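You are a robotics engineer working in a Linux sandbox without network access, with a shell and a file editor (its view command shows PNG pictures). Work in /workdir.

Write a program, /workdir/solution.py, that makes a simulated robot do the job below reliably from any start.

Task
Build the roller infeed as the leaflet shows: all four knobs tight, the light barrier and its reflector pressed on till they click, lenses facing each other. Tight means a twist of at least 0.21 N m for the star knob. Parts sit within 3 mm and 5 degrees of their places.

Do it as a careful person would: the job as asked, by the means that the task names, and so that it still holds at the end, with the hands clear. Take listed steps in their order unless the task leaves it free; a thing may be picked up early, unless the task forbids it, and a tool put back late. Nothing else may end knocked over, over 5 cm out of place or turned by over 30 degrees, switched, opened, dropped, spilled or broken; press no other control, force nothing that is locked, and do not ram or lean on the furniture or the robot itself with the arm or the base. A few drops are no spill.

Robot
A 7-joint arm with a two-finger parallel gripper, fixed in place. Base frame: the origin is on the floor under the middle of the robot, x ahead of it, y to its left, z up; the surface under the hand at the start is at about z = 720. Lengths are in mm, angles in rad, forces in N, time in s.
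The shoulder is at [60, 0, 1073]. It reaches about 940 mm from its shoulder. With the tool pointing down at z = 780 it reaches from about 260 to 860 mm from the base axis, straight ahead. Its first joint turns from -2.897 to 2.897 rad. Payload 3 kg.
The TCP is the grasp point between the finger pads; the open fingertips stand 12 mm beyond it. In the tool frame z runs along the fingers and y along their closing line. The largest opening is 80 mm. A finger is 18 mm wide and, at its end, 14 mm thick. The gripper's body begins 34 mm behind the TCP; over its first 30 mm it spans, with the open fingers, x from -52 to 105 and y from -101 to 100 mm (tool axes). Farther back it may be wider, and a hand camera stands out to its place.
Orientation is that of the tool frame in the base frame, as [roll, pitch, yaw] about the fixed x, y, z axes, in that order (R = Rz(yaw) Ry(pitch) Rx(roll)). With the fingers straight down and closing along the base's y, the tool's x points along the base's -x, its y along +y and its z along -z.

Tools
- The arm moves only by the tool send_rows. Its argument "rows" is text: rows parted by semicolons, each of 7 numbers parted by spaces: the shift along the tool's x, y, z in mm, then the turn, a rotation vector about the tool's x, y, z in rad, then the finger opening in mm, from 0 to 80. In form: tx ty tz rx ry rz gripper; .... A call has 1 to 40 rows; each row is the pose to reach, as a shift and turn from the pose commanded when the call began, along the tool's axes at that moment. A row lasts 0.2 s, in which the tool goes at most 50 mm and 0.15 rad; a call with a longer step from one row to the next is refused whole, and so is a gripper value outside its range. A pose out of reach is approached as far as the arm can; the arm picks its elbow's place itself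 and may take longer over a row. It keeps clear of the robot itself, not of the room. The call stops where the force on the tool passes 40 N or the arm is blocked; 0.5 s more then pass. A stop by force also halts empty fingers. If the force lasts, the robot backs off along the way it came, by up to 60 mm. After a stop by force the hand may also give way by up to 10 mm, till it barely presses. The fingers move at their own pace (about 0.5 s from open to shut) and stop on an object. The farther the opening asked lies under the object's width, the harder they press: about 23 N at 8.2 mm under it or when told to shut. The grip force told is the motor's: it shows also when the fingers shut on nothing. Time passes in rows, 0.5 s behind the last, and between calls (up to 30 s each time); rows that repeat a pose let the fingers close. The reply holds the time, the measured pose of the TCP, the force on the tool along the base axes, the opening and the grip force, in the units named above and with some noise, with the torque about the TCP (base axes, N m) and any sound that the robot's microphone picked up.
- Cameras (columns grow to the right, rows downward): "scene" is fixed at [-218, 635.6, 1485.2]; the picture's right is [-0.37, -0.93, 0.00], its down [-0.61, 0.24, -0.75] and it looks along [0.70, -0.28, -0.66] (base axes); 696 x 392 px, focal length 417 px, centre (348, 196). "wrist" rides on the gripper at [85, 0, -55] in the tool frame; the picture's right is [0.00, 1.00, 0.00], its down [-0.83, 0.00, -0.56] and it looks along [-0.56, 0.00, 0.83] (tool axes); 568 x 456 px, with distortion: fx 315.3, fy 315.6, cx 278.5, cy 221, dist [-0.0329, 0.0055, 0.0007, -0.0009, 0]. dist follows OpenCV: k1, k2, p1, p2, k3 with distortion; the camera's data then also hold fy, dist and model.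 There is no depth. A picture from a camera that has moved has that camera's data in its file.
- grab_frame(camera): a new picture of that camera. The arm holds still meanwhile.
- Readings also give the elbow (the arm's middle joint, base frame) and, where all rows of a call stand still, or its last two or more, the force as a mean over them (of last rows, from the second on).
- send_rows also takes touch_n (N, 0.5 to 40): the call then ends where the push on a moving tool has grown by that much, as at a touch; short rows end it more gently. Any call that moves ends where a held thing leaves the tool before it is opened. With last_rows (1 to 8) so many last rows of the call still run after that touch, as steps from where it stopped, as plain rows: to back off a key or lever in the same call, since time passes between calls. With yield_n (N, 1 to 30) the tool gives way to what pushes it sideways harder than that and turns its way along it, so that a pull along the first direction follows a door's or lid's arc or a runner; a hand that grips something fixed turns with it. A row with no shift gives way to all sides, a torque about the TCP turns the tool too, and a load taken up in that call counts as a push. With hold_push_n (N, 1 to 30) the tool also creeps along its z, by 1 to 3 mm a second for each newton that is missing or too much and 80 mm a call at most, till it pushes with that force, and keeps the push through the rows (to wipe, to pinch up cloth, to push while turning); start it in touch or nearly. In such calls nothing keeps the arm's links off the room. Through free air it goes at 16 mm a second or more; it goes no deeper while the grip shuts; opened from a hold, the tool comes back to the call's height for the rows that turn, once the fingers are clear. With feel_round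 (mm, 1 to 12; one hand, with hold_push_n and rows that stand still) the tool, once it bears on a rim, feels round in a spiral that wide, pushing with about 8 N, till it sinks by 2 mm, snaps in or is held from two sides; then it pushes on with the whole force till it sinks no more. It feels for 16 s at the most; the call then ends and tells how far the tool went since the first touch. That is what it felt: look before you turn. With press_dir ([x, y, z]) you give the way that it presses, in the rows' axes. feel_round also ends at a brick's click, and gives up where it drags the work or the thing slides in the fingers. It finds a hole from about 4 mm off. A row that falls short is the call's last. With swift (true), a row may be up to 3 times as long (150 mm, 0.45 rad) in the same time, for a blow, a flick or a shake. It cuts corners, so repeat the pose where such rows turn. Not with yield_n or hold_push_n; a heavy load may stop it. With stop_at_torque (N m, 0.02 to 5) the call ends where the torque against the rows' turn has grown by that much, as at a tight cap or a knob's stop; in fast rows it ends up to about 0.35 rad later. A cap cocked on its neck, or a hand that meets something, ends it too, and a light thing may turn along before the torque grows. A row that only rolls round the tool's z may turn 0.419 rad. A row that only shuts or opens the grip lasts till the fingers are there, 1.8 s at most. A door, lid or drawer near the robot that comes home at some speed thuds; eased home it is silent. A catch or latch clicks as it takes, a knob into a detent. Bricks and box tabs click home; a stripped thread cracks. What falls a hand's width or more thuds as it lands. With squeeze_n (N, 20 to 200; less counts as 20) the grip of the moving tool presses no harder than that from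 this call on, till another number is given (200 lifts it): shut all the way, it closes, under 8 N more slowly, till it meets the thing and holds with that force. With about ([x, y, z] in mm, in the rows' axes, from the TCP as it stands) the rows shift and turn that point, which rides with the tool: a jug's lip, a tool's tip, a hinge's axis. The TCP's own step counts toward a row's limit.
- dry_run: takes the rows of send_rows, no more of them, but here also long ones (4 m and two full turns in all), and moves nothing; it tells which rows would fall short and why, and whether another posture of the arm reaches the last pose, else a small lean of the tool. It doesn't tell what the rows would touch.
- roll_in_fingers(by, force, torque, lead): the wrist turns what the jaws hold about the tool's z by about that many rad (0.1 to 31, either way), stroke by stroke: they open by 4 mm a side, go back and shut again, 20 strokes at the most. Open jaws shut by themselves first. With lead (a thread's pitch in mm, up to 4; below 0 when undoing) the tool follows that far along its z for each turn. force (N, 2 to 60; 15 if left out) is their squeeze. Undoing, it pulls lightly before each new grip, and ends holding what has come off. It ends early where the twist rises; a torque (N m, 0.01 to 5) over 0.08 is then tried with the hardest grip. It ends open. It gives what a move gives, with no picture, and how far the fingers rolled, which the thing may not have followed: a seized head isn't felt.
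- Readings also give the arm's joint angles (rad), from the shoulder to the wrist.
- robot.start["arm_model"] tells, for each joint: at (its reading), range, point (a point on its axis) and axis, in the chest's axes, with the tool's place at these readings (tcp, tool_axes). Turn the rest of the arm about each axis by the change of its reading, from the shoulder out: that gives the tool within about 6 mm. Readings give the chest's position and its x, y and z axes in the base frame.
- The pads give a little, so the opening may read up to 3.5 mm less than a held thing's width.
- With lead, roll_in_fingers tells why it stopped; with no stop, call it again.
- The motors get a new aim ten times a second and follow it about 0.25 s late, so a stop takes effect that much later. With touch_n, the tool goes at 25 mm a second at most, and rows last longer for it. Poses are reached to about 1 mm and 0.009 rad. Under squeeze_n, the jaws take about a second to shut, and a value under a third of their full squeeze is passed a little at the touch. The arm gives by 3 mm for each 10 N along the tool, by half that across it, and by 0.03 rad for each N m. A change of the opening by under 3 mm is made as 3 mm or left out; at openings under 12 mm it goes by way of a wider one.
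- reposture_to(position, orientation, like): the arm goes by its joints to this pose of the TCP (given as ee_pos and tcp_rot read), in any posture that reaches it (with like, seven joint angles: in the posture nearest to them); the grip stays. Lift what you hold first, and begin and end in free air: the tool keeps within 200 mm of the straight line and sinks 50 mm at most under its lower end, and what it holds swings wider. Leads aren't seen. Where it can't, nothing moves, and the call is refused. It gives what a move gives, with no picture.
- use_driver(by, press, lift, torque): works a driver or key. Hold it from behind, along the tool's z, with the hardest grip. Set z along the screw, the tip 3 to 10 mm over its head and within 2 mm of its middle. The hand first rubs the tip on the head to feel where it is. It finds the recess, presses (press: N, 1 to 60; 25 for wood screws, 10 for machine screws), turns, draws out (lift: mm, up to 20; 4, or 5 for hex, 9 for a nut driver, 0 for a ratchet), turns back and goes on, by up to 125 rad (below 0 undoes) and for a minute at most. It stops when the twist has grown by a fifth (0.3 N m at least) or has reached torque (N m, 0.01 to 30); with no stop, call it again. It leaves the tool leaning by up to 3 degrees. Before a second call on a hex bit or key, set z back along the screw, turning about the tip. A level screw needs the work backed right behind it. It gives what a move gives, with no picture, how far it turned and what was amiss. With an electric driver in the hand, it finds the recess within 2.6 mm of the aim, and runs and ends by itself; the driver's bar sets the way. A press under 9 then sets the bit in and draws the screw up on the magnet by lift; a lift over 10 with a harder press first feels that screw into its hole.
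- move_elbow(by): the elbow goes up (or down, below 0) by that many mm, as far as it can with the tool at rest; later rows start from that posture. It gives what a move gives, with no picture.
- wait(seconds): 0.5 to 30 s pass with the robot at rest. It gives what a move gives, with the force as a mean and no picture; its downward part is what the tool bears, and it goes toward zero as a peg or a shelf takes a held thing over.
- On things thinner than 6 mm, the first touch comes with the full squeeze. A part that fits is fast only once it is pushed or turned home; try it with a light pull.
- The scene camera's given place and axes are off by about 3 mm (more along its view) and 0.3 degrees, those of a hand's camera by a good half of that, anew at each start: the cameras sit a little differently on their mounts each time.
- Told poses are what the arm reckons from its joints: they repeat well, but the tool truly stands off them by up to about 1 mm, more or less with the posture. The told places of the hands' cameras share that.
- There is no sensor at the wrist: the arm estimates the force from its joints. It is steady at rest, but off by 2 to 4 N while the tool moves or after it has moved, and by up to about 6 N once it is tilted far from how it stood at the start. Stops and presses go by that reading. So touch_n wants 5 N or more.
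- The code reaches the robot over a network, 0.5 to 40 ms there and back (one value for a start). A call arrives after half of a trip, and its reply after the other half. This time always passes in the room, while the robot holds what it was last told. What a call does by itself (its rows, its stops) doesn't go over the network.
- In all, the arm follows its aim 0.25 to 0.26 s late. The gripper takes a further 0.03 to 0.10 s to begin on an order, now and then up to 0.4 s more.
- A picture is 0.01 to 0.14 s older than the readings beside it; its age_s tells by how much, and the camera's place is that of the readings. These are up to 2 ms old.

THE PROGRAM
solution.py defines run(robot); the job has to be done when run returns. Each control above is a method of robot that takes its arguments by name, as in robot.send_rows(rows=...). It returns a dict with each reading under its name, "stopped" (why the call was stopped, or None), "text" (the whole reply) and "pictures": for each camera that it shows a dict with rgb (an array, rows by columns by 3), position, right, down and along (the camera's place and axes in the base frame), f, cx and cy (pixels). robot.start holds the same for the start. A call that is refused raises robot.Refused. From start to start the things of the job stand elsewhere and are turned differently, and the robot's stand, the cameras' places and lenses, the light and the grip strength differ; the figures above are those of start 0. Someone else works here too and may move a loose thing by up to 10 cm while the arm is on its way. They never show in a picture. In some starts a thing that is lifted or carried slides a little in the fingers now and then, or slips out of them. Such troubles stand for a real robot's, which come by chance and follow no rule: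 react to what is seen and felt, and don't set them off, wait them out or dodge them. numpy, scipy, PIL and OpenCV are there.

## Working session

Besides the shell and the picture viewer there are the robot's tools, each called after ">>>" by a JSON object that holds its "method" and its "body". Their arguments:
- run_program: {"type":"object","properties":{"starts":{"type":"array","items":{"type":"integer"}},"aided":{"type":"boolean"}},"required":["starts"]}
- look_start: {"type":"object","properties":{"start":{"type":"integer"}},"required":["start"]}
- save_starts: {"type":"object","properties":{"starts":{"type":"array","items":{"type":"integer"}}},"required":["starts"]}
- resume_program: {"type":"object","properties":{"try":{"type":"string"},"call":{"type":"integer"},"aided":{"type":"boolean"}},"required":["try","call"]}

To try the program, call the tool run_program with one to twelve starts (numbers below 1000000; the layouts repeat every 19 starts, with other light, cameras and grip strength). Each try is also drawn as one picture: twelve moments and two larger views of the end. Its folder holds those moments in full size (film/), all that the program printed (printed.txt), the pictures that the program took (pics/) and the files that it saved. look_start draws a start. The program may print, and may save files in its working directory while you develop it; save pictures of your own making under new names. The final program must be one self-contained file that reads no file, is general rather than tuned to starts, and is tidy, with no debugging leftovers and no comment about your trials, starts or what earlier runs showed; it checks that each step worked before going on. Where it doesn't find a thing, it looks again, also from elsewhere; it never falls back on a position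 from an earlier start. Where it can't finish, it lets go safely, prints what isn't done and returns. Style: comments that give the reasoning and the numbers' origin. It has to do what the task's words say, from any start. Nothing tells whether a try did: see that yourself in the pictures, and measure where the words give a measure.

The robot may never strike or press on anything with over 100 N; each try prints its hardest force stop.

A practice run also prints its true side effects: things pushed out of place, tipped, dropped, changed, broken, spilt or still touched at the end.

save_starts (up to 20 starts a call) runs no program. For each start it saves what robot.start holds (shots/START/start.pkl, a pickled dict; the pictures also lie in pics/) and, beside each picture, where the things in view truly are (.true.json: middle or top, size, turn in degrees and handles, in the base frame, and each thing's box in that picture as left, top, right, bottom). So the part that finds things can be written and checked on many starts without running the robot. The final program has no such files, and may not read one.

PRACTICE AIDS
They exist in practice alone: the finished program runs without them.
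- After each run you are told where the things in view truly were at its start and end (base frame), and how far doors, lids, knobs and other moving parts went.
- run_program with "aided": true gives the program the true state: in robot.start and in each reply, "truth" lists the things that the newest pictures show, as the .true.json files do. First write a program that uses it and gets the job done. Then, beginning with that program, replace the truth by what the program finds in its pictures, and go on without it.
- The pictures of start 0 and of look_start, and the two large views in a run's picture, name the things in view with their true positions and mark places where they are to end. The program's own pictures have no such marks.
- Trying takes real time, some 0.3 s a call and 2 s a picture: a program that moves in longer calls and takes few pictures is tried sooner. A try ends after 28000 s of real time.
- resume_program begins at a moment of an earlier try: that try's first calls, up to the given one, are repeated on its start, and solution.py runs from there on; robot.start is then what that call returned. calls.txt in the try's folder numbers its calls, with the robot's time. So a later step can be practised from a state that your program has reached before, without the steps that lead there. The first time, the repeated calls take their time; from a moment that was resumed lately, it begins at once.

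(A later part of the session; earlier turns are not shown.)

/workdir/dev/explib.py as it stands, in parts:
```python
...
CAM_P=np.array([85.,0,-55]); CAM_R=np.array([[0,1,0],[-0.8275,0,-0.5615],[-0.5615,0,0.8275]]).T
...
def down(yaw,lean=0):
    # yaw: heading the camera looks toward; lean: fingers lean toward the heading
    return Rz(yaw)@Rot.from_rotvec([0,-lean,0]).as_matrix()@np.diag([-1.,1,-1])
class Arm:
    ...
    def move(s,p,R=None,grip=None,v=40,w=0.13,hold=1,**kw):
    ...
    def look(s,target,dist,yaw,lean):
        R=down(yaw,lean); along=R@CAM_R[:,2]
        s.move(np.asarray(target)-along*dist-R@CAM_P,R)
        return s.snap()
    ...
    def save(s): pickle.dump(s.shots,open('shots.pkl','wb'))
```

```bash
cd /workdir; ls -R runs/003_start0 | head -120; head -c 9000 runs/003_start0/printed.txt | tail -c 6000; cat runs/003_start0/calls.txt | head
```

```text
runs/003_start0:
calls.txt
film
film.png
pics
printed.txt
shots.pkl
solution.py

runs/003_start0/film:
00_0s.png
01_2s.png
02_2s.png
03_7s.png
04_7s.png
05_13s.png
06_13s.png
07_19s.png
08_19s.png
09_26s.png
10_26s.png
11_29s.png

runs/003_start0/pics:
000_scene.json
000_scene.png
000_wrist.json
000_wrist.png
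002_wrist.json
002_wrist.png
003_scene.json
003_scene.png
005_wrist.json
005_wrist.png
007_wrist.json
007_wrist.png
010_wrist.json
010_wrist.png
012_wrist.json
012_wrist.png
014_wrist.json
014_wrist.png
016_wrist.json
016_wrist.png
019_wrist.json
019_wrist.png
021_wrist.json
021_wrist.png
023_wrist.json
023_wrist.png
025_wrist.json
025_wrist.png
028_wrist.json
028_wrist.png
030_wrist.json
030_wrist.png
032_wrist.json
032_wrist.png
034_wrist.json
034_wrist.png
037_wrist.json
037_wrist.png
039_wrist.json
039_wrist.png
041_wrist.json
041_wrist.png
043_wrist.json
043_wrist.png
me': 'roller', 'centre': [230.0, 498.0, 741.0], 'size': [30.0, 133.0, 30.0], 'yaw': 44.0, 'tilt': 0, 'foot_top_z': [726.0, 756.0]}, {'name': 'roller', 'centre': [266.0, 533.0, 741.0], 'size': [30.0, 133.0, 30.0], 'yaw': 44.0, 'tilt': 0, 'foot_top_z': [726.0, 756.0]}, {'name': 'roller', 'centre': [273.0, 319.0, 735.0], 'size': [30.0, 133.0, 30.0], 'yaw': -135.0, 'tilt': 0, 'foot_top_z': [720.0, 750.0]}, {'name': 'roller', 'centre': [325.0, 616.0, 741.0], 'size': [30.0, 133.0, 30.0], 'yaw': 44.0, 'tilt': 7, 'foot_top_z': [725.0, 757.0]}, {'name': 'roller', 'centre': [466.0, 727.0, 735.0], 'size': [30.0, 133.0, 30.0], 'yaw': -12.0, 'tilt': 0, 'foot_top_z': [720.0, 750.0]}, {'name': 'guide rail', 'centre': [410.0, 357.0, 734.0], 'size': [220.0, 32.0, 28.0], 'yaw': -49.0, 'tilt': 0, 'foot_top_z': [720.0, 748.0]}, {'name': 'guide rail', 'centre': [376.0, 304.0, 734.0], 'size': [220.0, 32.0, 28.0], 'yaw': 138.0, 'tilt': 0, 'foot_top_z': [720.0, 748.0]}, {'name': 'end stop', 'centre': [878.0, 148.0, 753.0], 'size': [18.0, 133.0, 66.0], 'yaw': 66.0, 'tilt': 0, 'foot_top_z': [720.0, 786.0]}, {'name': 'star knob', 'centre': [722.0, 63.0, 735.0], 'size': [31.0, 32.0, 42.0], 'yaw': -27.0, 'tilt': 90, 'foot_top_z':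 [720.0, 751.0]}, {'name': 'star knob', 'centre': [784.0, 254.0, 735.0], 'size': [31.0, 32.0, 42.0], 'yaw': 107.0, 'tilt': 90, 'foot_top_z': [720.0, 751.0]}, {'name': 'star knob', 'centre': [574.0, 104.0, 735.0], 'size': [31.0, 32.0, 42.0], 'yaw': -34.0, 'tilt': 90, 'foot_top_z': [720.0, 751.0]}, {'name': 'star knob', 'centre': [735.0, 212.0, 735.0], 'size': [31.0, 32.0, 42.0], 'yaw': 115.0, 'tilt': 90, 'foot_top_z': [720.0, 751.0]}, {'name': 'light barrier', 'centre': [638.0, 135.0, 730.0], 'size': [26.0, 20.0, 42.0], 'yaw': -55.0, 'tilt': 90, 'foot_top_z': [720.0, 740.0]}, {'name': 'reflector', 'centre': [668.0, 11.0, 728.0], 'size': [26.0, 16.0, 42.0], 'yaw': -136.0, 'tilt': 90, 'foot_top_z': [720.0, 736.0]}]
move 7 err [-0.8  0.2 -0.2] [ 0.003 -0.    -0.003] stop None F [-1.6, 0.2, 0.6] T [-0.08, -0.25, 0.05] gap 79.9 0.0 q [0.501, 0.457, 0.194, 1.576, -0.117, 1.417, -0.065] pics [] t 0.4 2.1
taken
dict_keys(['stopped', 'text', 'taken', 'truth', 'pictures'])
clock: 2.1
ee_pos: [551.0, 372.0, 1002.8]
tcp_rot: [-3.14, -0.3, -2.353]
force: [-1.6, 0.2, 0.6]
ft_torque: [-0.08, -0.25, 0.05]
finger_gap: 79.9
grip_force: 0.0
joint angles: [0.501, 0.457, 0.194, 1.576, -0.117, 1.417, -0.065]
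elbow: [237.9, 116.2, 1321.2]
joints allow a turn about the tool's z of: [2.269, -4.014]
chest position: [0.2, -0.1, 1072.9]
chest axes: [[1.0, 0.0001, 0.0], [-0.0001, 1.0, 0.0], [0.0, 0.0, 1.0]]
move 6 err [ 0.3 -0.8  0.8] [-0.005  0.001  0.002] stop None F [-1.7, 0.9, 0.9] T [-0.05, -0.08, 0.09] gap 79.9 0.0 q [0.452, 0.36, 0.225, 1.784, -0.047, 0.661, -0.101] pics [] t 0.3 4.1
move 6 err [ 1.   0.5 -1.6] [ 0.004  0.003 -0.   ] stop None F [-1.5, 0.8, 0.7] T [-0.07, -0.08, 0.02] gap 79.9 0.0 q [0.764, 0.955, 0.171, 0.906, -0.201, 0.948, 0.145] pics [] t 0.4 6.0
move 3 err [ 0.1 -0.7  0.6] [-0.002 -0.006 -0.   ] stop None F [-0.5, 1.7, -0.8] T [-0.06, -0.04, 0.05] gap 79.9 0.0 q [0.632, 0.929, 0.19, 0.953, -0.161, 0.916, 0.009] pics [] t 0.3 7.3
move 3 err [ 0.1 -0.   0.3] [ 0.006  0.001 -0.   ] stop None F [-1.6, 0.5, 0.9] T [-0.06, -0.06, -0.04] gap 79.9 0.1 q [0.534, 1.016, 0.195, 0.796, -0.133, 0.997, -0.122] pics [] t 0.3 8.7
move 3 err [-29.8  29.   -0.7] [-0.004 -0.001  0.004] stop None F [-1.5, 1.3, -0.3] T [-0.12, -0.08, 0.03] gap 79.9 0.2 q [0.504, 1.213, 0.197, 0.435, -0.106, 1.159, -0.215] pics [] t 0.3 9.7
move 4 err [-0.2 -0.4  0.7] [ 0.003  0.002 -0.002] stop None F [-1.4, 0.6, 0.2] T [0.01, -0.1, 0.1] gap 79.9 0.0 q [0.419, 0.995, 0.129, 1.068, -0.049, 0.843, -0.283] pics [] t 0.3 11.6
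move 3 err [-0.3 -0.   0. ] [ 0.003  0.002 -0.002] stop None F [-1.2, 0.7, -0.6] T [-0.07, -0.07, 0.16] gap 79.9 0.1 q [0.532, 0.899, 0.12, 1.248, -0.075, 0.756, -0.141] pics [] t 0.3 13.1
move 3 err [0.1 0.1 0.2] [ 0.002  0.002 -0.   ] stop None F [-2.3, 0.5, 0.6] T [-0.02, -0.22, 0.04] gap 79.9 0.1 q [0.653, 0.86, 0.11, 1.318, -0.103, 0.721, -0.002] pics [] t 0.3 14.4
move 3 err [0.2 0.1 0.2] [-0.003 -0.007  0.004] stop None F [-1.8, 1.4, 0.5] T [-0.07, -0.12, 0.13] gap 79.9 0.0 q [0.784, 0.86, 0.099, 1.318, -0.133, 0.714, 0.145] pics [] t 0.3 15.8
move 6 err [0.8 0.1 0.2] [-0.    -0.001  0.002] stop None F [-1.9, 0.2, 1.2] T [-0.1, -0.17, 0.12] gap 79.9 0.0 q [0.632, 0.923, 0.079, 0.963, -0.106, 1.756, -0.08] pics [] t 0.4 17.7
move 4 err [-0.8 -0.6 -0.8] [-0.004  0.007 -0.005] stop None F [-1.8, -0.2, 0.2] T [0.08, -0.18, 0.16] gap 79.9 0.1 q [0.747, 1.101, 0.115, 0.864, -0.091, 1.489, 0.047] pics [] t 0.3 19.2
move 3 err [-0.   0.1  1.6] [ 0.002  0.004 -0.002] stop None F [-1.6, 0.1, 0.8] T [0.04, -0.13, 0.05] gap 79.9 0.0 q [0.641, 1.133, 0.084, 0.798, -0.108, 1.515, -0.077] pics [] t 0.3 20.6
move 3 err [-10.2   6.3   0.2] [-0.001 -0.005  0.004] stop None F [-1.7, -1.3, 0.5] T [0.09, -0.21, 0.13] gap 79.9 0.1 q [0.555, 1.339, 0.054, 0.424, -0.112, 1.667, -0.201] pics [] t 0.4 22.5
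move 2 err [-33.7  27.5   0.1] [-0.003 -0.005  0.004] stop None F [-1.1, -0.2, -0.6] T [-0.09, -0.13, 0.04] gap 79.9 0.0 q [0.545, 1.323, 0.049, 0.454, -0.11, 1.655, -0.211] pics [] t 0.3 24.0
move 4 err [-0.5 -0.2 -0. ] [ 0.004 -0.001  0.002] stop None F [-2.6, 0.6, 0.9] T [-0.07, -0.22, 0.08] gap 79.9 0.1 q [0.428, 0.672, 0.021, 1.635, -0.129, 1.121, -0.265] pics [] t 0.4 25.9
move 1 err [0.3 0.5 0.5] [-0.001  0.004 -0.003] stop None F [-0.8, 0.6, -0.6] T [-0.17, -0.2, 0.03] gap 79.9 0.0 q [0.466, 0.642, 0.044, 1.682, -0.12, 1.112, -0.215] pics [] t 0.2 26.8
move 3 err [-0.4  0.4 -0.3] [ 0.001 -0.003 -0.002] stop None F [-1.9, -0.2, 0.4] T [0.0, -0.22, 0.19] gap 79.9 0.0 q [0.567, 0.585, 0.096, 1.787, -0.105, 1.07, -0.068] pics [] t 0.3 28.1
move 3 err [ 0.5  0.7 -0.2] [ 0.001 -0.002 -0.001] stop None F [-1.1, -0.7, 0.0] T [0.15, -0.22, 0.06] gap 79.9 0.1 q [0.672, 0.578, 0.152, 1.808, -0.086, 1.063, 0.079] pics [] t 0.3 29.5
1 2.1 s send_rows
2 2.1 s grab_frame
3 2.2 s grab_frame
4 4.1 s send_rows
5 4.1 s grab_frame
6 6.0 s send_rows
7 6.0 s grab_frame
8 7.3 s send_rows
9 7.4 s grab_frame
10 8.7 s send_rows
```

View /workdir/runs/003_start0/film.png

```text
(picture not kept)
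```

```bash
cd /workdir; cat > dev/mont.py <<'EOF'
import sys,cv2,numpy as np,pickle
def mont(ims,cols,out,scale=1.0,rot=False):
    ims=[cv2.rotate(i,cv2.ROTATE_180) if rot else i for i in ims]
    ims=[cv2.resize(i,None,fx=scale,fy=scale,interpolation=cv2.INTER_CUBIC) for i in ims]
    h=max(i.shape[0] for i in ims); w=max(i.shape[1] for i in ims)
    ims=[cv2.copyMakeBorder(i,0,h-i.shape[0],0,w-i.shape[1],0) for i in ims]
    while len(ims)%cols: ims.append(np.zeros_like(ims[0]))
    cv2.imwrite(out,np.vstack([np.hstack(ims[j:j+cols]) for j in range(0,len(ims),cols)]))
if __name__=='__main__':
    S=pickle.load(open(sys.argv[1]+'/shots.pkl','rb'))
    idx=[int(x) for x in sys.argv[2].split(',')]
    mont([np.ascontiguousarray(S[i]['rgb'][...,::-1]) for i in idx],int(sys.argv[3]),sys.argv[5],float(sys.argv[4]),True)
EOF
python3 dev/mont.py runs/003_start0 2 1 2.5 v/a.png; python3 dev/mont.py runs/003_start0 3,5,10,8 2 1.6 v/b.png
```

```text
(no output)
```

View /workdir/v/a.png

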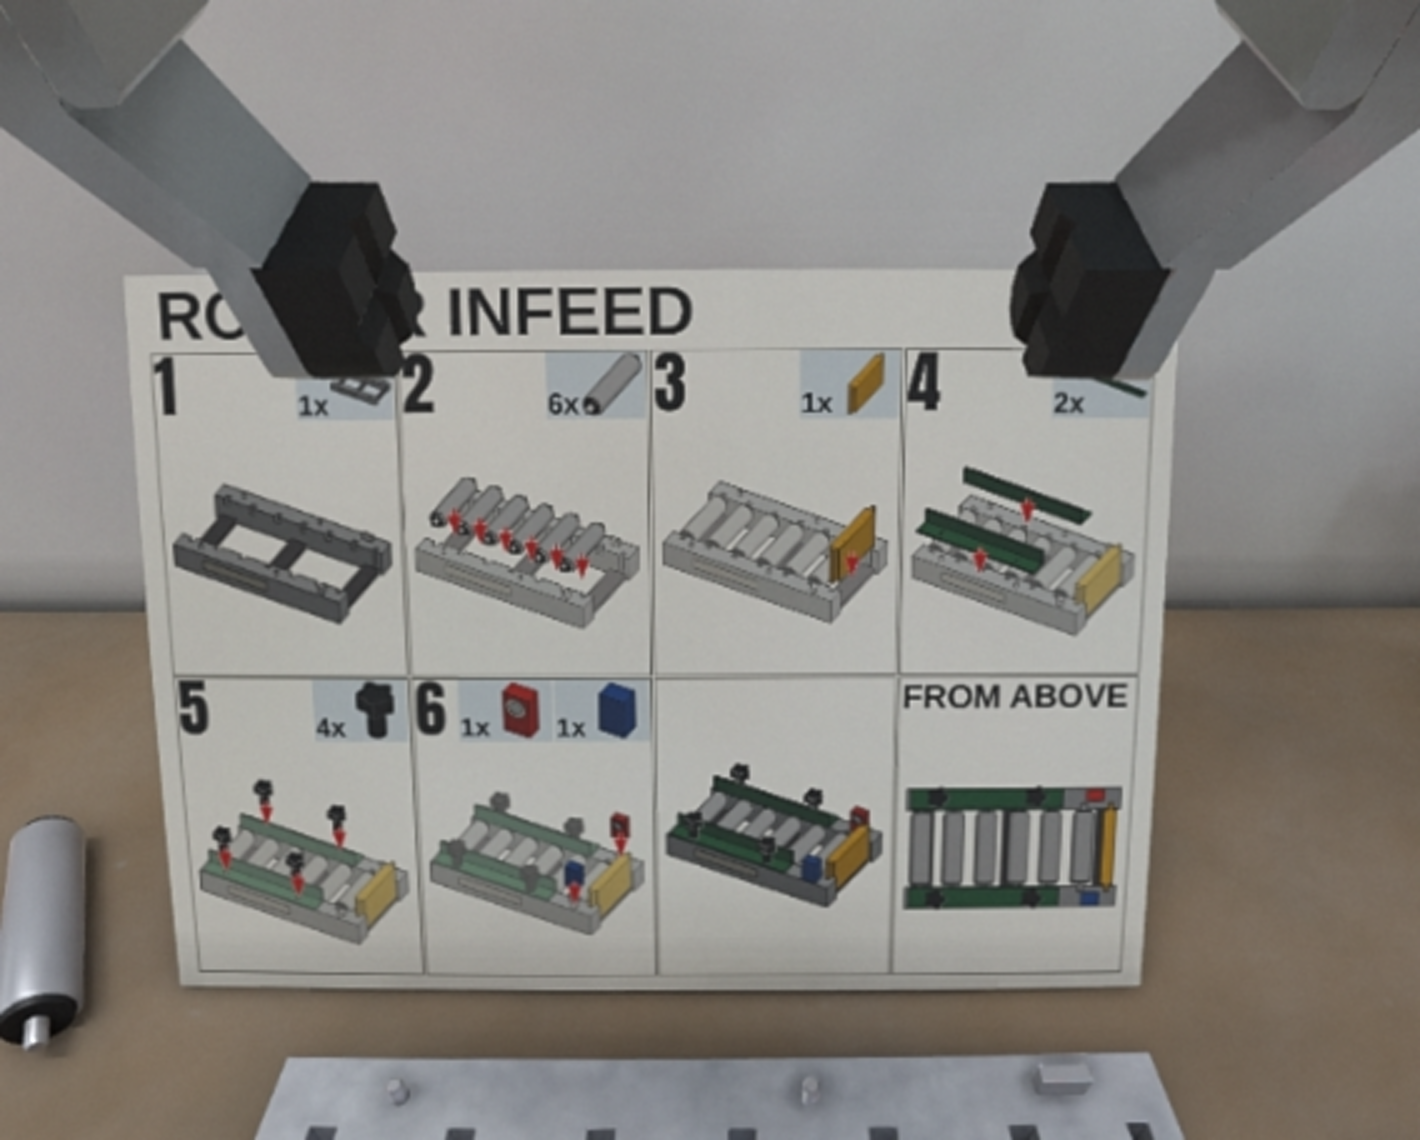

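View /workdir/v/b.png

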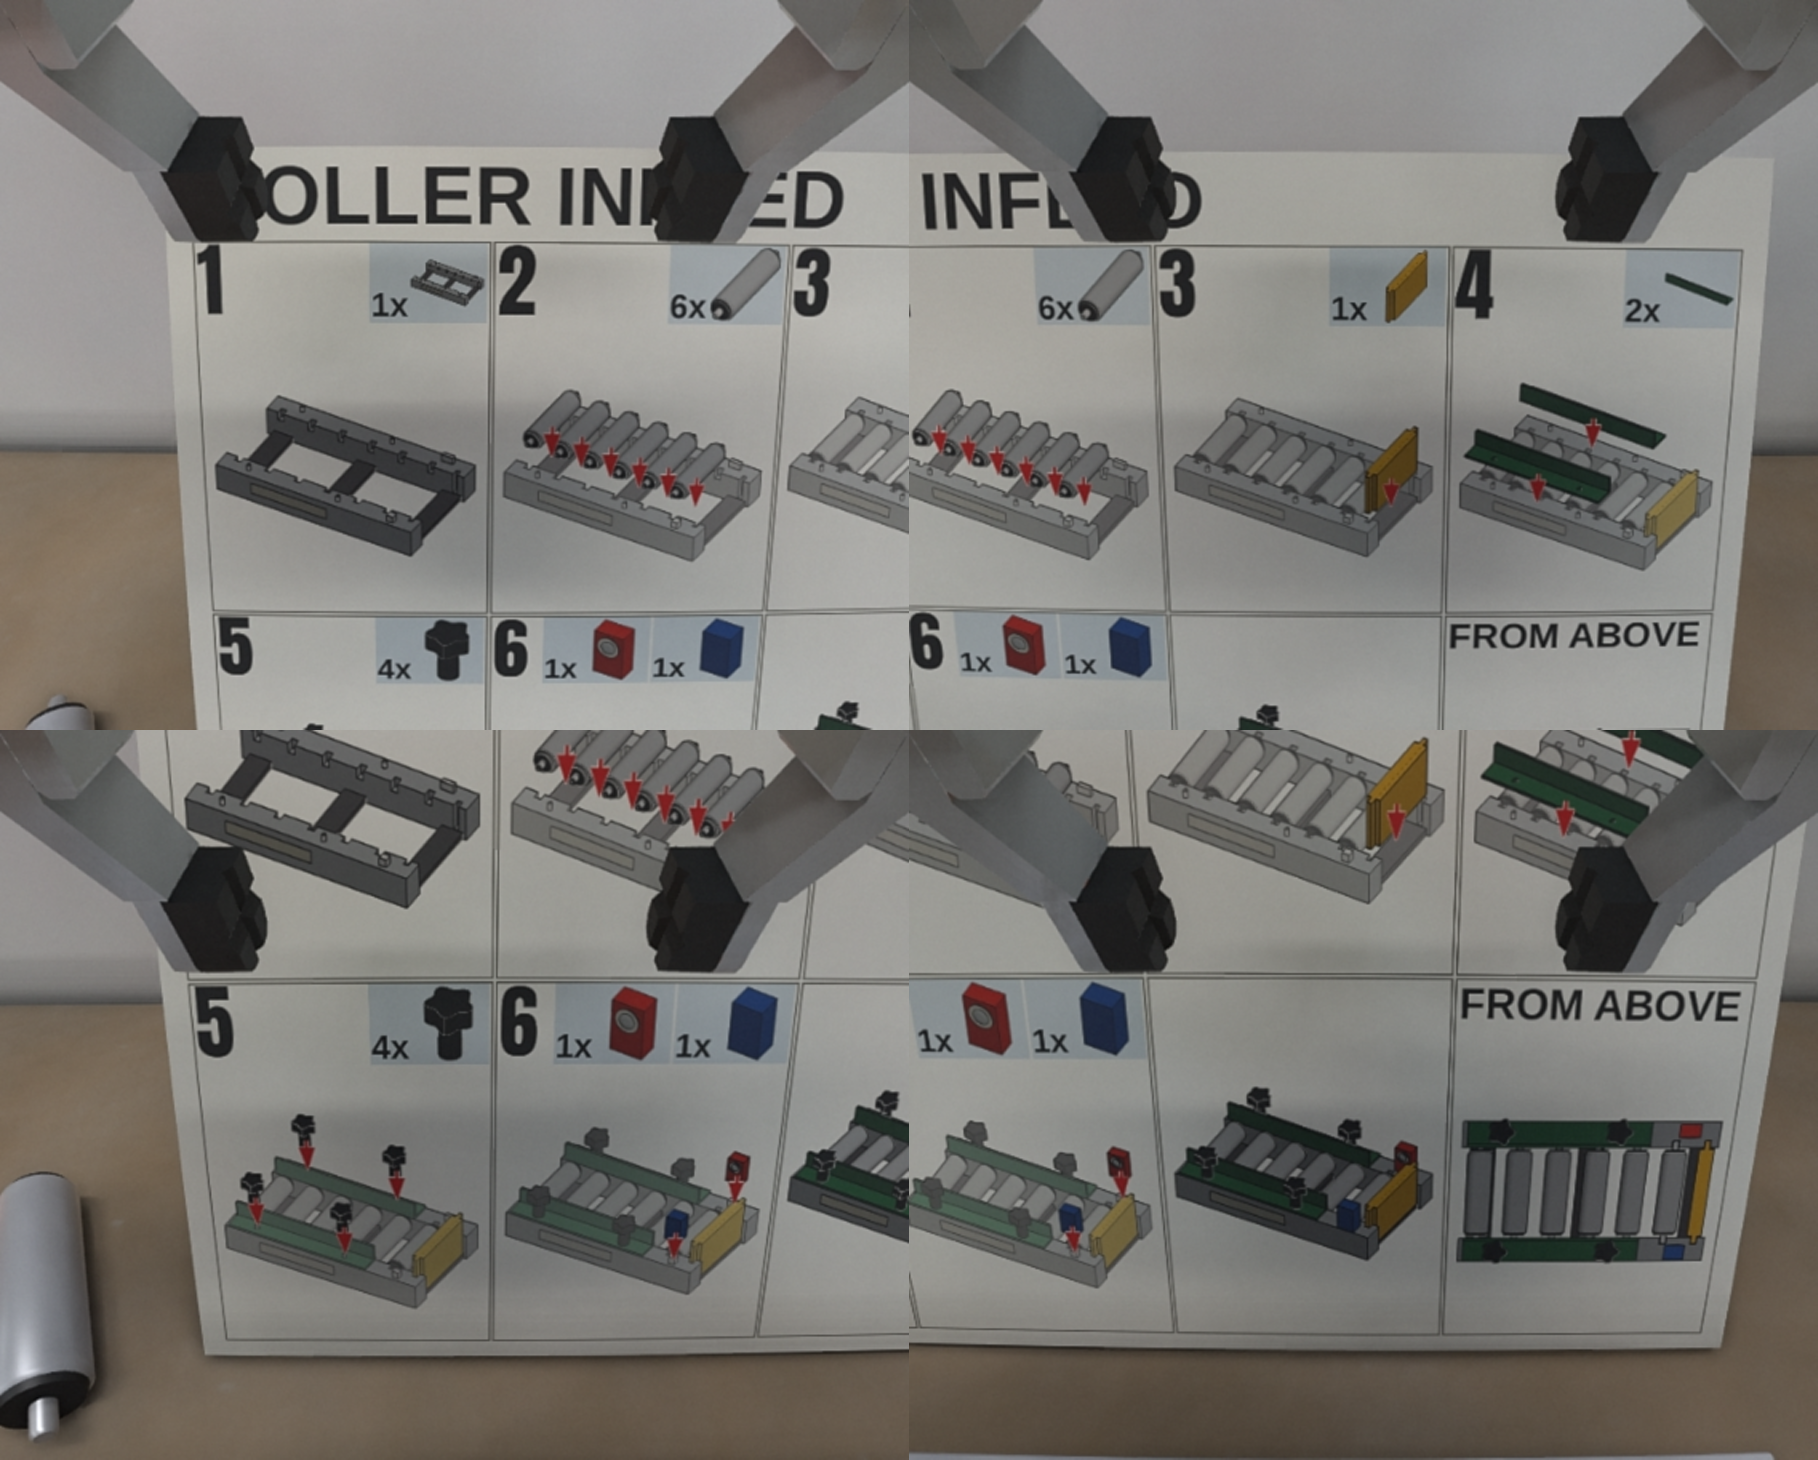

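```bash
cd /workdir; python3 dev/mont.py runs/003_start0 0,11,16,19 2 1.6 v/a.png; python3 dev/mont.py runs/003_start0 12,14,17,18 2 1.6 v/b.png
```

```text
(no output)
```

View /workdir/v/a.png

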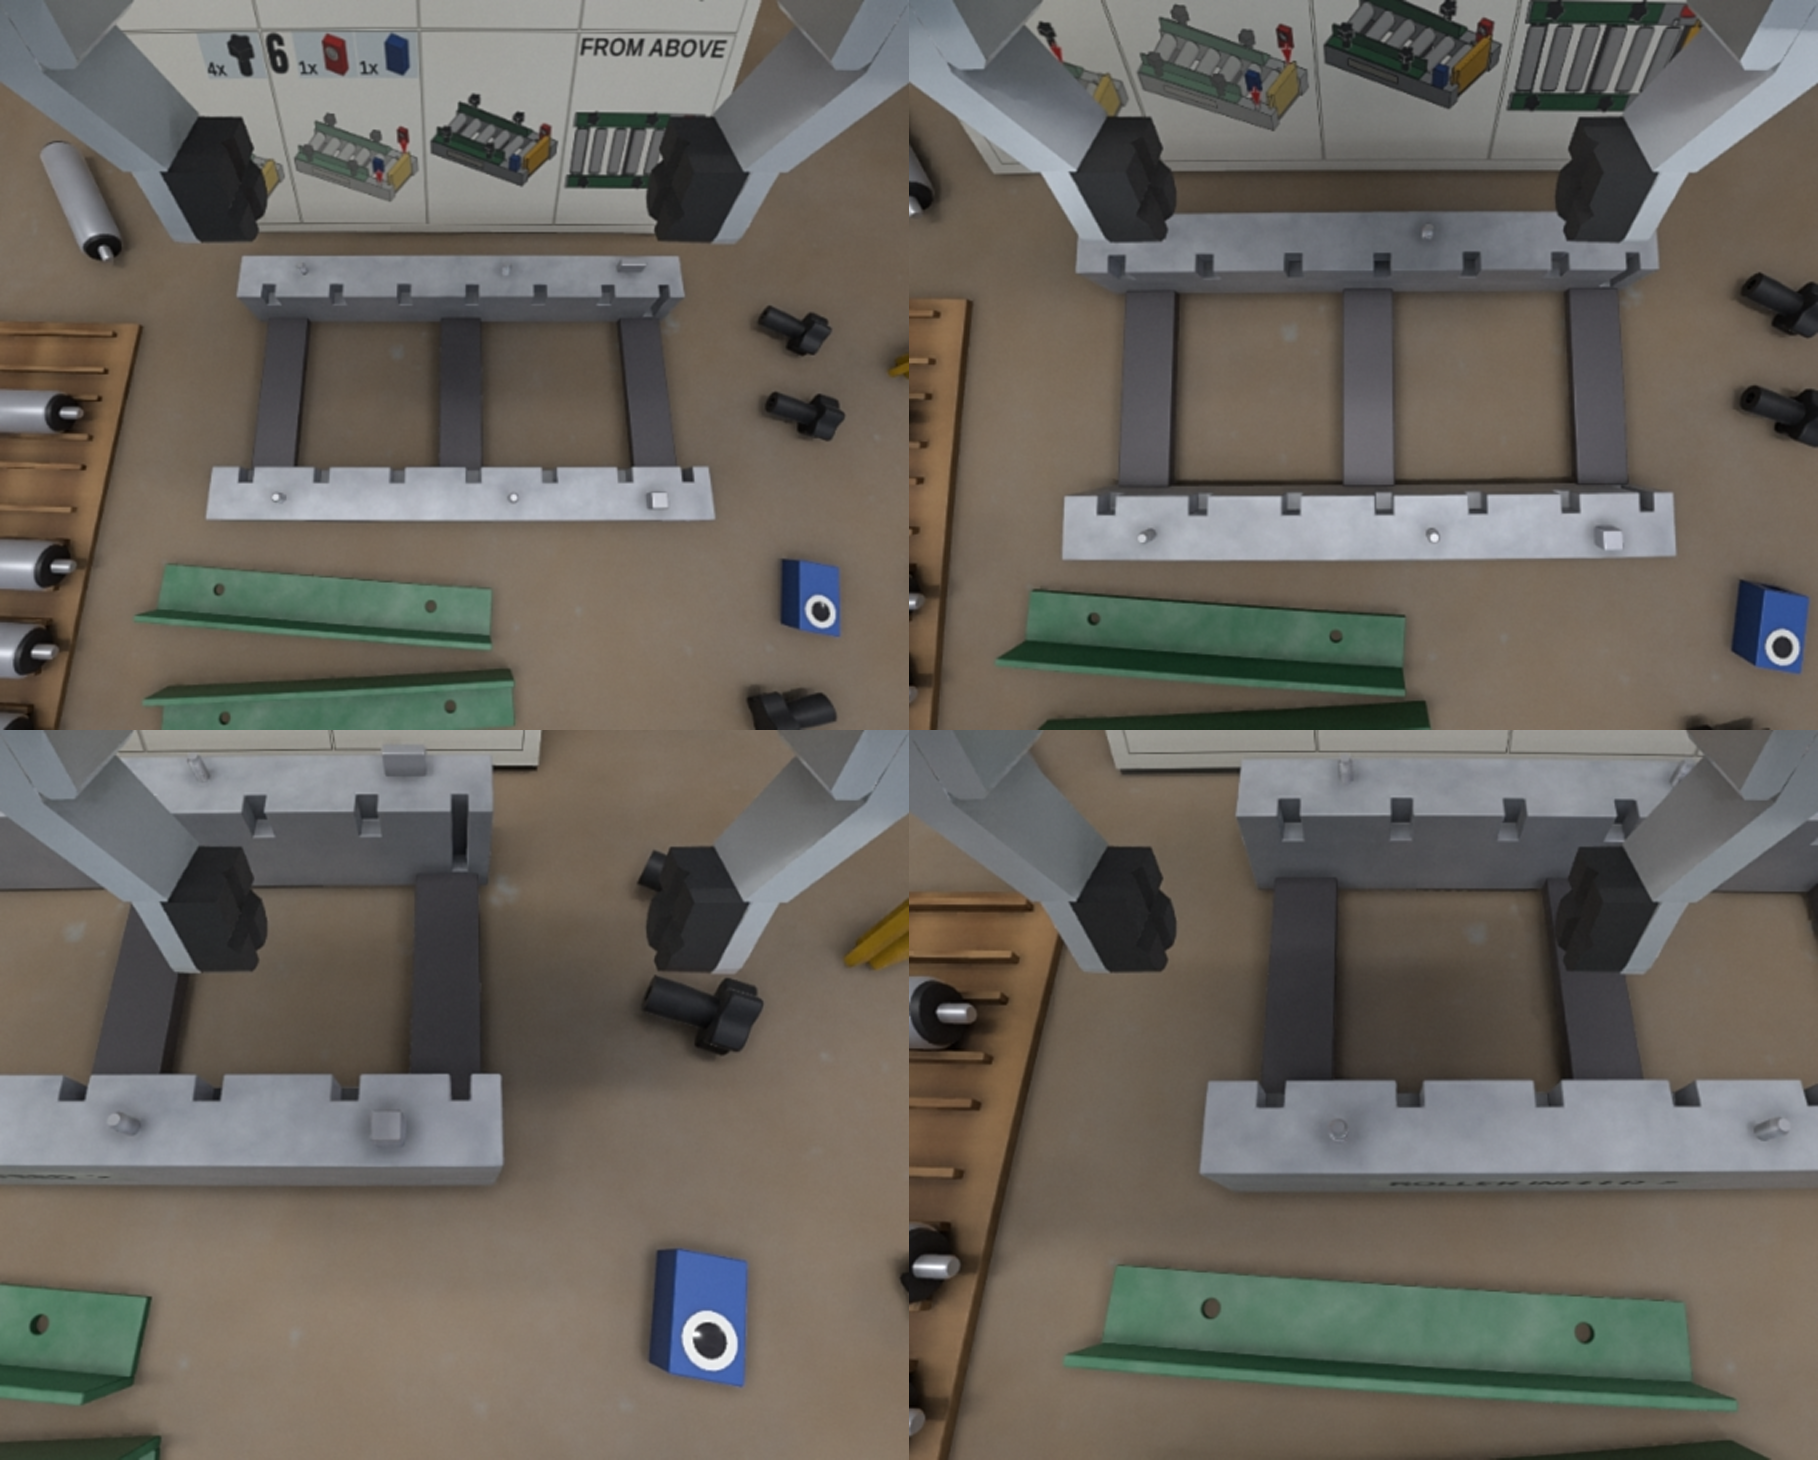

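```bash
cd /workdir; cat > dev/e2.py <<'EOF'
def run(robot):
    a=Arm(robot)
    T=robot.start['truth']
    get=lambda n:[t for t in T if t['name']==n]
    def around(t,hs,dist=170,lean=0.0):
        c=np.array(t['centre'])
        for h in hs:
            a.move(a.p+[0,0,60])
            R=down(h,lean); along=R@CAM_R[:,2]
            p=c-along*dist-R@CAM_P
            a.move(p+[0,0,60],R)
            a.look(c,dist,h,lean)
    r=np.radians
    for t in get('light barrier'):
        y=r(t['yaw']); around(t,[y-np.pi/2+0.3,y+0.3,y+np.pi/2,y+np.pi],150,0.0)
    for t in get('reflector'):
        y=r(t['yaw']); around(t,[y+np.pi+np.pi/2-0.1,y+np.pi,y+np.pi/2,y+0.2],150,0.0)
    t=get('star knob')[2]
    y=r(t['yaw']); around(t,[y-np.pi/2,y,y+np.pi/2,y+np.pi-0.4],150,0.0)
    t=get('end stop')[0]
    y=r(t['yaw']); around(t,[y-0.3,y-np.pi/2,y-np.pi/2-0.7],200,0.0)
    a.save()
EOF
cat dev/explib.py dev/e2.py > solution.py
```

```text
(no output)
```

>>> {"method": "run_program", "body": {"starts": [0], "aided": true}}

```text
start 0: the program ran to its end; ended at 74 s after 60 calls; force stops 0; side effects: none; picture: runs/004_start0/film.png
truly, at the start (base frame, mm): roller frame middle [574.0, 394.0, 748.0], turned -45.0 degrees; roller middle [194.0, 463.0, 741.0], turned 44.0 degrees; roller middle [230.0, 498.0, 741.0], turned 44.0 degrees; roller middle [266.0, 533.0, 741.0], turned 44.0 degrees; roller middle [273.0, 319.0, 735.0], turned -135.0 degrees; roller middle [325.0, 616.0, 741.0], turned 44.0 degrees; roller middle [466.0, 727.0, 735.0], turned -12.0 degrees; guide rail middle [410.0, 357.0, 734.0], turned -49.0 degrees; guide rail middle [376.0, 304.0, 734.0], turned 138.0 degrees; end stop middle [878.0, 148.0, 753.0], turned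 66.0 degrees; star knob middle [722.0, 63.0, 735.0], turned -27.0 degrees; star knob middle [784.0, 254.0, 735.0], turned 107.0 degrees; star knob middle [574.0, 104.0, 735.0], turned -34.0 degrees; star knob middle [735.0, 212.0, 735.0], turned 115.0 degrees; light barrier middle [638.0, 135.0, 730.0], turned -55.0 degrees; reflector middle [668.0, 11.0, 728.0], turned -136.0 degrees
truly, at the end (base frame, mm): roller frame middle [574.0, 394.0, 748.0], turned -45.0 degrees; roller middle [194.0, 463.0, 741.0], turned 44.0 degrees; roller middle [230.0, 498.0, 741.0], turned 44.0 degrees; roller middle [266.0, 533.0, 741.0], turned 44.0 degrees; roller middle [273.0, 319.0, 735.0], turned -135.0 degrees; roller middle [325.0, 616.0, 741.0], turned 44.0 degrees; roller middle [466.0, 727.0, 735.0], turned -12.0 degrees; guide rail middle [410.0, 357.0, 734.0], turned -49.0 degrees; guide rail middle [376.0, 304.0, 734.0], turned 138.0 degrees; end stop middle [878.0, 148.0, 753.0], turned 66.0 degrees; star knob middle [722.0, 63.0, 735.0], turned -27.0 degrees; star knob middle [784.0, 254.0, 735.0], turned 107.0 degrees; star knob middle [574.0, 104.0, 735.0], turned -34.0 degrees; star knob middle [735.0, 212.0, 735.0], turned 115.0 degrees; light barrier middle [638.0, 135.0, 730.0], turned -55.0 degrees; reflector middle [668.0, 11.0, 728.0], turned -136.0 degrees
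gap 79.9 0.2 q [0.623, 0.302, -0.408, 2.307, 0.222, 0.567, -0.932] pics [] t 0.9 56.3
move 2 err [-0.6  0.3 -0.5] [0.001 0.    0.002] stop None F [-0.1, 0.4, 0.6] T [-0.08, -0.05, 0.01] gap 79.9 0.0 q [0.559, 0.449, -0.321, 2.29, 0.325, 0.445, -1.004] pics [] t 0.2 57.4
move 2 err [-0.3 -0.3 -0.3] [0. 0. 0.] stop None F [-1.5, 0.0, 0.0] T [0.0, -0.17, 0.01] gap 79.9 0.1 q [0.606, 0.298, -0.391, 2.313, 0.213, 0.56, -0.925] pics [] t 0.3 58.6
move 10 err [ 0.2 -0.   0.6] [ 0.002 -0.002 -0.   ] stop None F [-1.4, 0.2, 0.4] T [-0.03, -0.16, 0.05] gap 79.9 0.0 q [0.422, 0.279, -0.213, 2.316, 0.115, 0.555, -2.032] pics [] t 0.9 61.3
move 2 err [ 0.4 -0.1 -0.4] [ 0.002 -0.002 -0.   ] stop None F [-1.2, 0.0, 0.7] T [-0.03, -0.21, 0.11] gap 79.9 0.1 q [0.422, 0.431, -0.199, 2.297, 0.208, 0.428, -2.096] pics [] t 0.3 62.4
move 2 err [-0.5  0.4 -0.3] [0. 0. 0.] stop None F [-0.8, 0.8, 0.6] T [-0.07, -0.09, 0.05] gap 79.9 0.1 q [0.447, 0.283, -0.237, 2.316, 0.129, 0.552, -2.039] pics [] t 0.3 63.5
move 10 err [-5.4 -0.6 -0.8] [ 0.001 -0.    -0.023] stop None F [-1.2, 0.4, 0.3] T [-0.06, -0.16, 0.16] gap 79.9 0.1 q [0.239, 1.271, -0.328, 0.428, 0.314, 1.466, -0.768] pics [] t 0.7 66.4
move 2 err [-2.2 -0.1 -0.3] [0.006 0.    0.003] stop None F [-0.9, -0.1, 0.9] T [0.1, -0.15, 0.0] gap 79.9 0.0 q [0.216, 1.337, -0.222, 0.447, 0.216, 1.365, -0.728] pics [] t 0.6 67.7
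move 2 err [ -0.1   0.1 -60. ] [-0.    -0.002  0.   ] stop None F [-0.9, -0.1, 0.8] T [0.1, -0.14, 0.01] gap 79.9 0.1 q [0.216, 1.337, -0.222, 0.447, 0.216, 1.365, -0.728] pics [] t 0.2 68.4
move 10 err [ -0.7  -8.7 -14.4] [ 0.001 -0.005 -0.319] stop None F [-1.0, -0.6, 0.6] T [0.03, -0.12, 0.12] gap 79.9 0.1 q [0.211, 1.272, -0.087, 0.44, 0.08, 1.428, 0.274] pics [] t 0.7 70.6
move 3 err [-1.6 -0.5 -0.9] [-0.002  0.002  0.001] stop None F [-2.4, 0.8, 1.1] T [-0.14, -0.39, 0.09] gap 79.9 0.2 q [0.216, 1.34, -0.075, 0.431, 0.077, 1.372, 0.604] pics [] t 0.3 72.1
move 2 err [ -0.6   0.2 -29.7] [0. 0. 0.] stop None F [-1.7, 1.0, 0.4] T [-0.02, -0.12, 0.1] gap 79.9 0.1 q [0.216, 1.299, -0.073, 0.429, 0.073, 1.414, 0.604] pics [] t 0.2 73.0
move 6 err [-15.8 -12.5 -27.9] [ 0.001  0.002 -0.644] stop None F [-1.2, 1.2, -0.4] T [0.02, -0.09, 0.12] gap 79.9 0.0 q [0.218, 1.276, -0.07, 0.464, 0.07, 1.403, 0.661] pics [] t 0.3 73.8
move 5 err [-15.5 -11.8  28.7] [-0.001  0.002 -0.576] stop None F [-0.9, -0.3, 0.5] T [0.16, -0.12, 0.14] gap 79.9 0.0 q [0.222, 1.279, -0.075, 0.468, 0.075, 1.396, 0.73] pics [] t 0.3 74.5
```

```bash
cd /workdir; python3 - <<'EOF'
import sys; sys.path.insert(0,'dev')
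from mont import *
S=pickle.load(open('runs/004_start0/shots.pkl','rb'))
ims=[np.ascontiguousarray(s['rgb'][131:311,188:368,::-1]) for s in S[:12]]
ims=[(255*(i/255.)**0.7).astype(np.uint8) for i in ims]
mont(ims,4,'v/a.png',2.5,True)
mont([np.ascontiguousarray(s['rgb'][20:380,100:460,::-1]) for s in S[12:]],3,'v/b.png',1.6,True)
EOF
```

```text
(no output)
```

View /workdir/v/a.png

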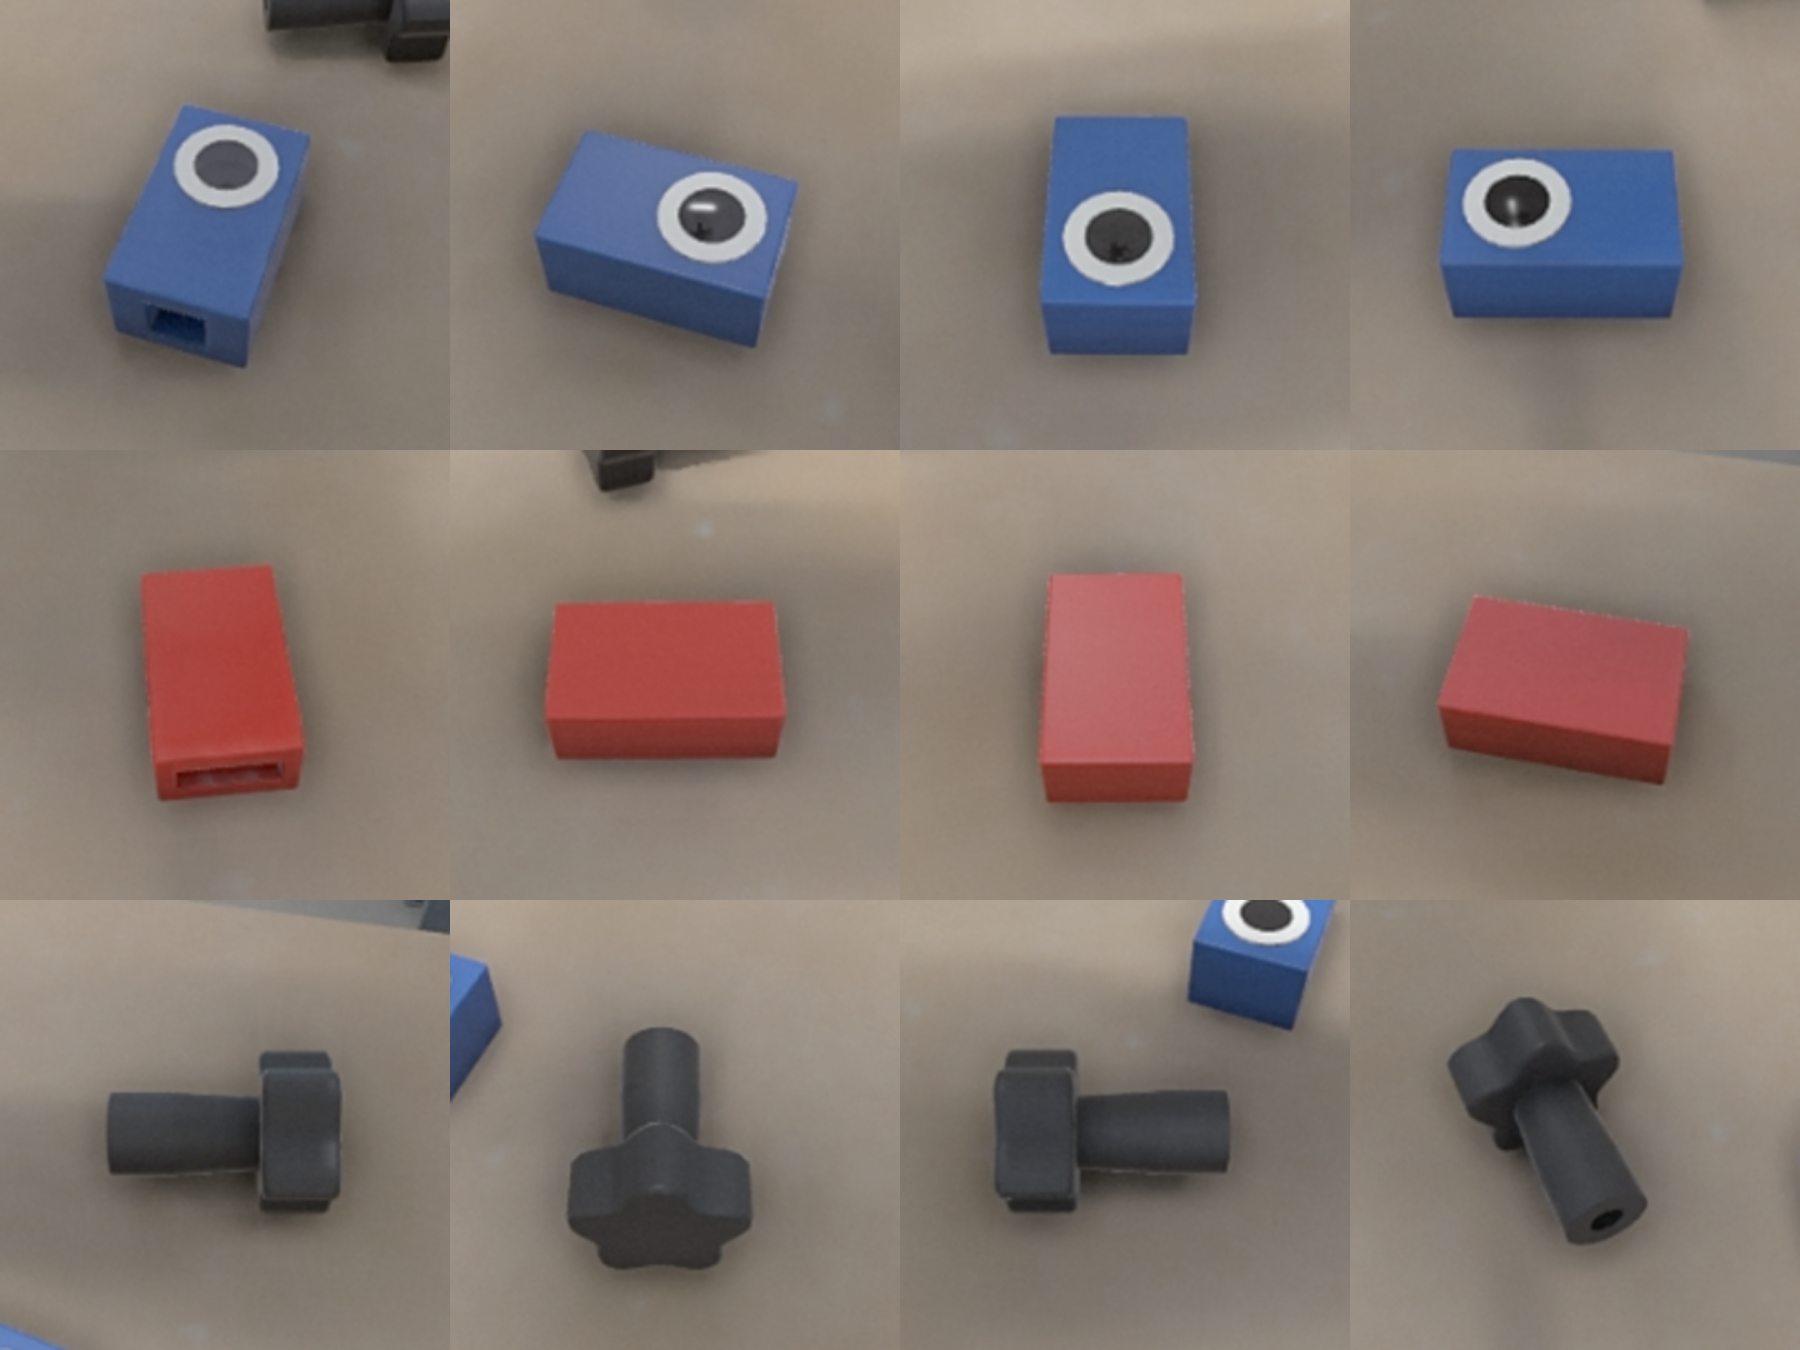

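View /workdir/v/b.png

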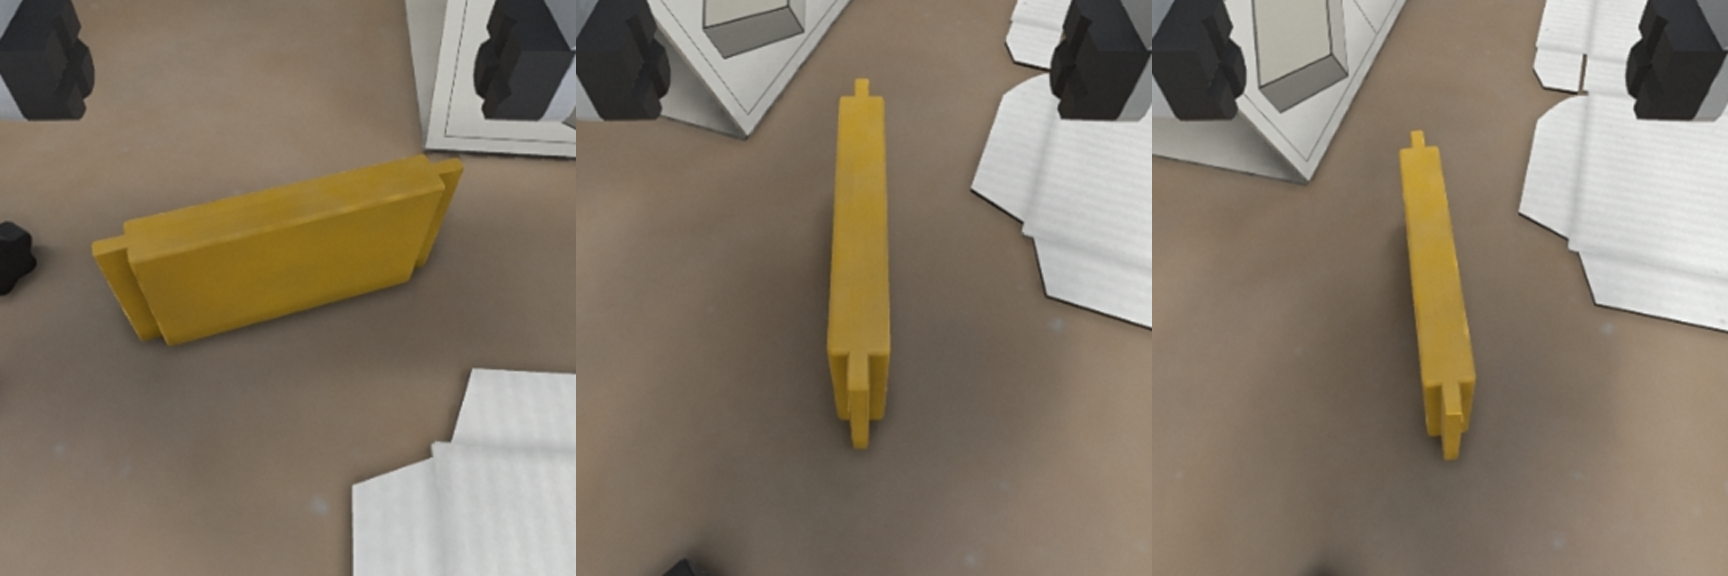

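```bash
cd /workdir; cat > dev/geo.py <<'EOF'
import numpy as np, cv2, pickle
from scipy.spatial.transform import Rotation as Rot
def Rz(a): return Rot.from_rotvec([0,0,a]).as_matrix()
def proj(pic,P):
    P=np.asarray(P,float); d=P-pic['position']
    z=d@pic['along']; x=d@pic['right']/z; y=d@pic['down']/z
    if 'dist' in pic:
        k1,k2,p1,p2,k3=pic['dist']; r2=x*x+y*y; s=1+r2*(k1+r2*(k2+r2*k3))
        x,y=x*s+2*p1*x*y+p2*(r2+2*x*x), y*s+p1*(r2+2*y*y)+2*p2*x*y
    return np.stack([pic['f']*x+pic['cx'],pic.get('fy',pic['f'])*y+pic['cy']],-1)
def ortho(pic,o,ex,ey,xr,yr,s,grid=10):
    X,Y=np.meshgrid(np.arange(xr[0],xr[1],1/s),np.arange(yr[1],yr[0],-1/s))
    uv=proj(pic,np.asarray(o)+X[...,None]*ex+Y[...,None]*ey).astype(np.float32)
    im=cv2.remap(np.ascontiguousarray(pic['rgb'][...,::-1]),uv[...,0],uv[...,1],cv2.INTER_CUBIC)
    if grid:
        ov=im.copy()
        for x in np.arange(np.ceil(xr[0]/grid)*grid,xr[1],grid):
            u=int(round((x-xr[0])*s)); cv2.line(ov,(u,0),(u,im.shape[0]),(0,255,255),1); cv2.putText(im,'%d'%x,(u+1,10),0,0.35,(255,255,255)); 
        for y in np.arange(np.ceil(yr[0]/grid)*grid,yr[1],grid):
            v=int(round((yr[1]-y)*s)); cv2.line(ov,(0,v),(im.shape[1],v),(0,255,255),1); cv2.putText(im,'%d'%y,(0,v-1),0,0.35,(255,255,255))
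        im=cv2.addWeighted(im,0.78,ov,0.22,0)
    return im
EOF
python3 - <<'EOF'
import sys; sys.path.insert(0,'dev')
from geo import *
S=pickle.load(open('runs/003_start0/shots.pkl','rb'))
F=Rz(np.radians(-45)); o=np.array([574,394,765.])
ims=[ortho(S[11],o,F[:,0],F[:,1],(-165,165),(-100,100),5.5)]
ims+=[ortho(S[17],o,F[:,0],F[:,1],(-165,165),(-100,-50),5.5),ortho(S[19],o,F[:,0],F[:,1],(-165,165),(-100,-50),5.5)]
cv2.imwrite('v/a.png',np.vstack(ims))
EOF
```

```text
(no output)
```

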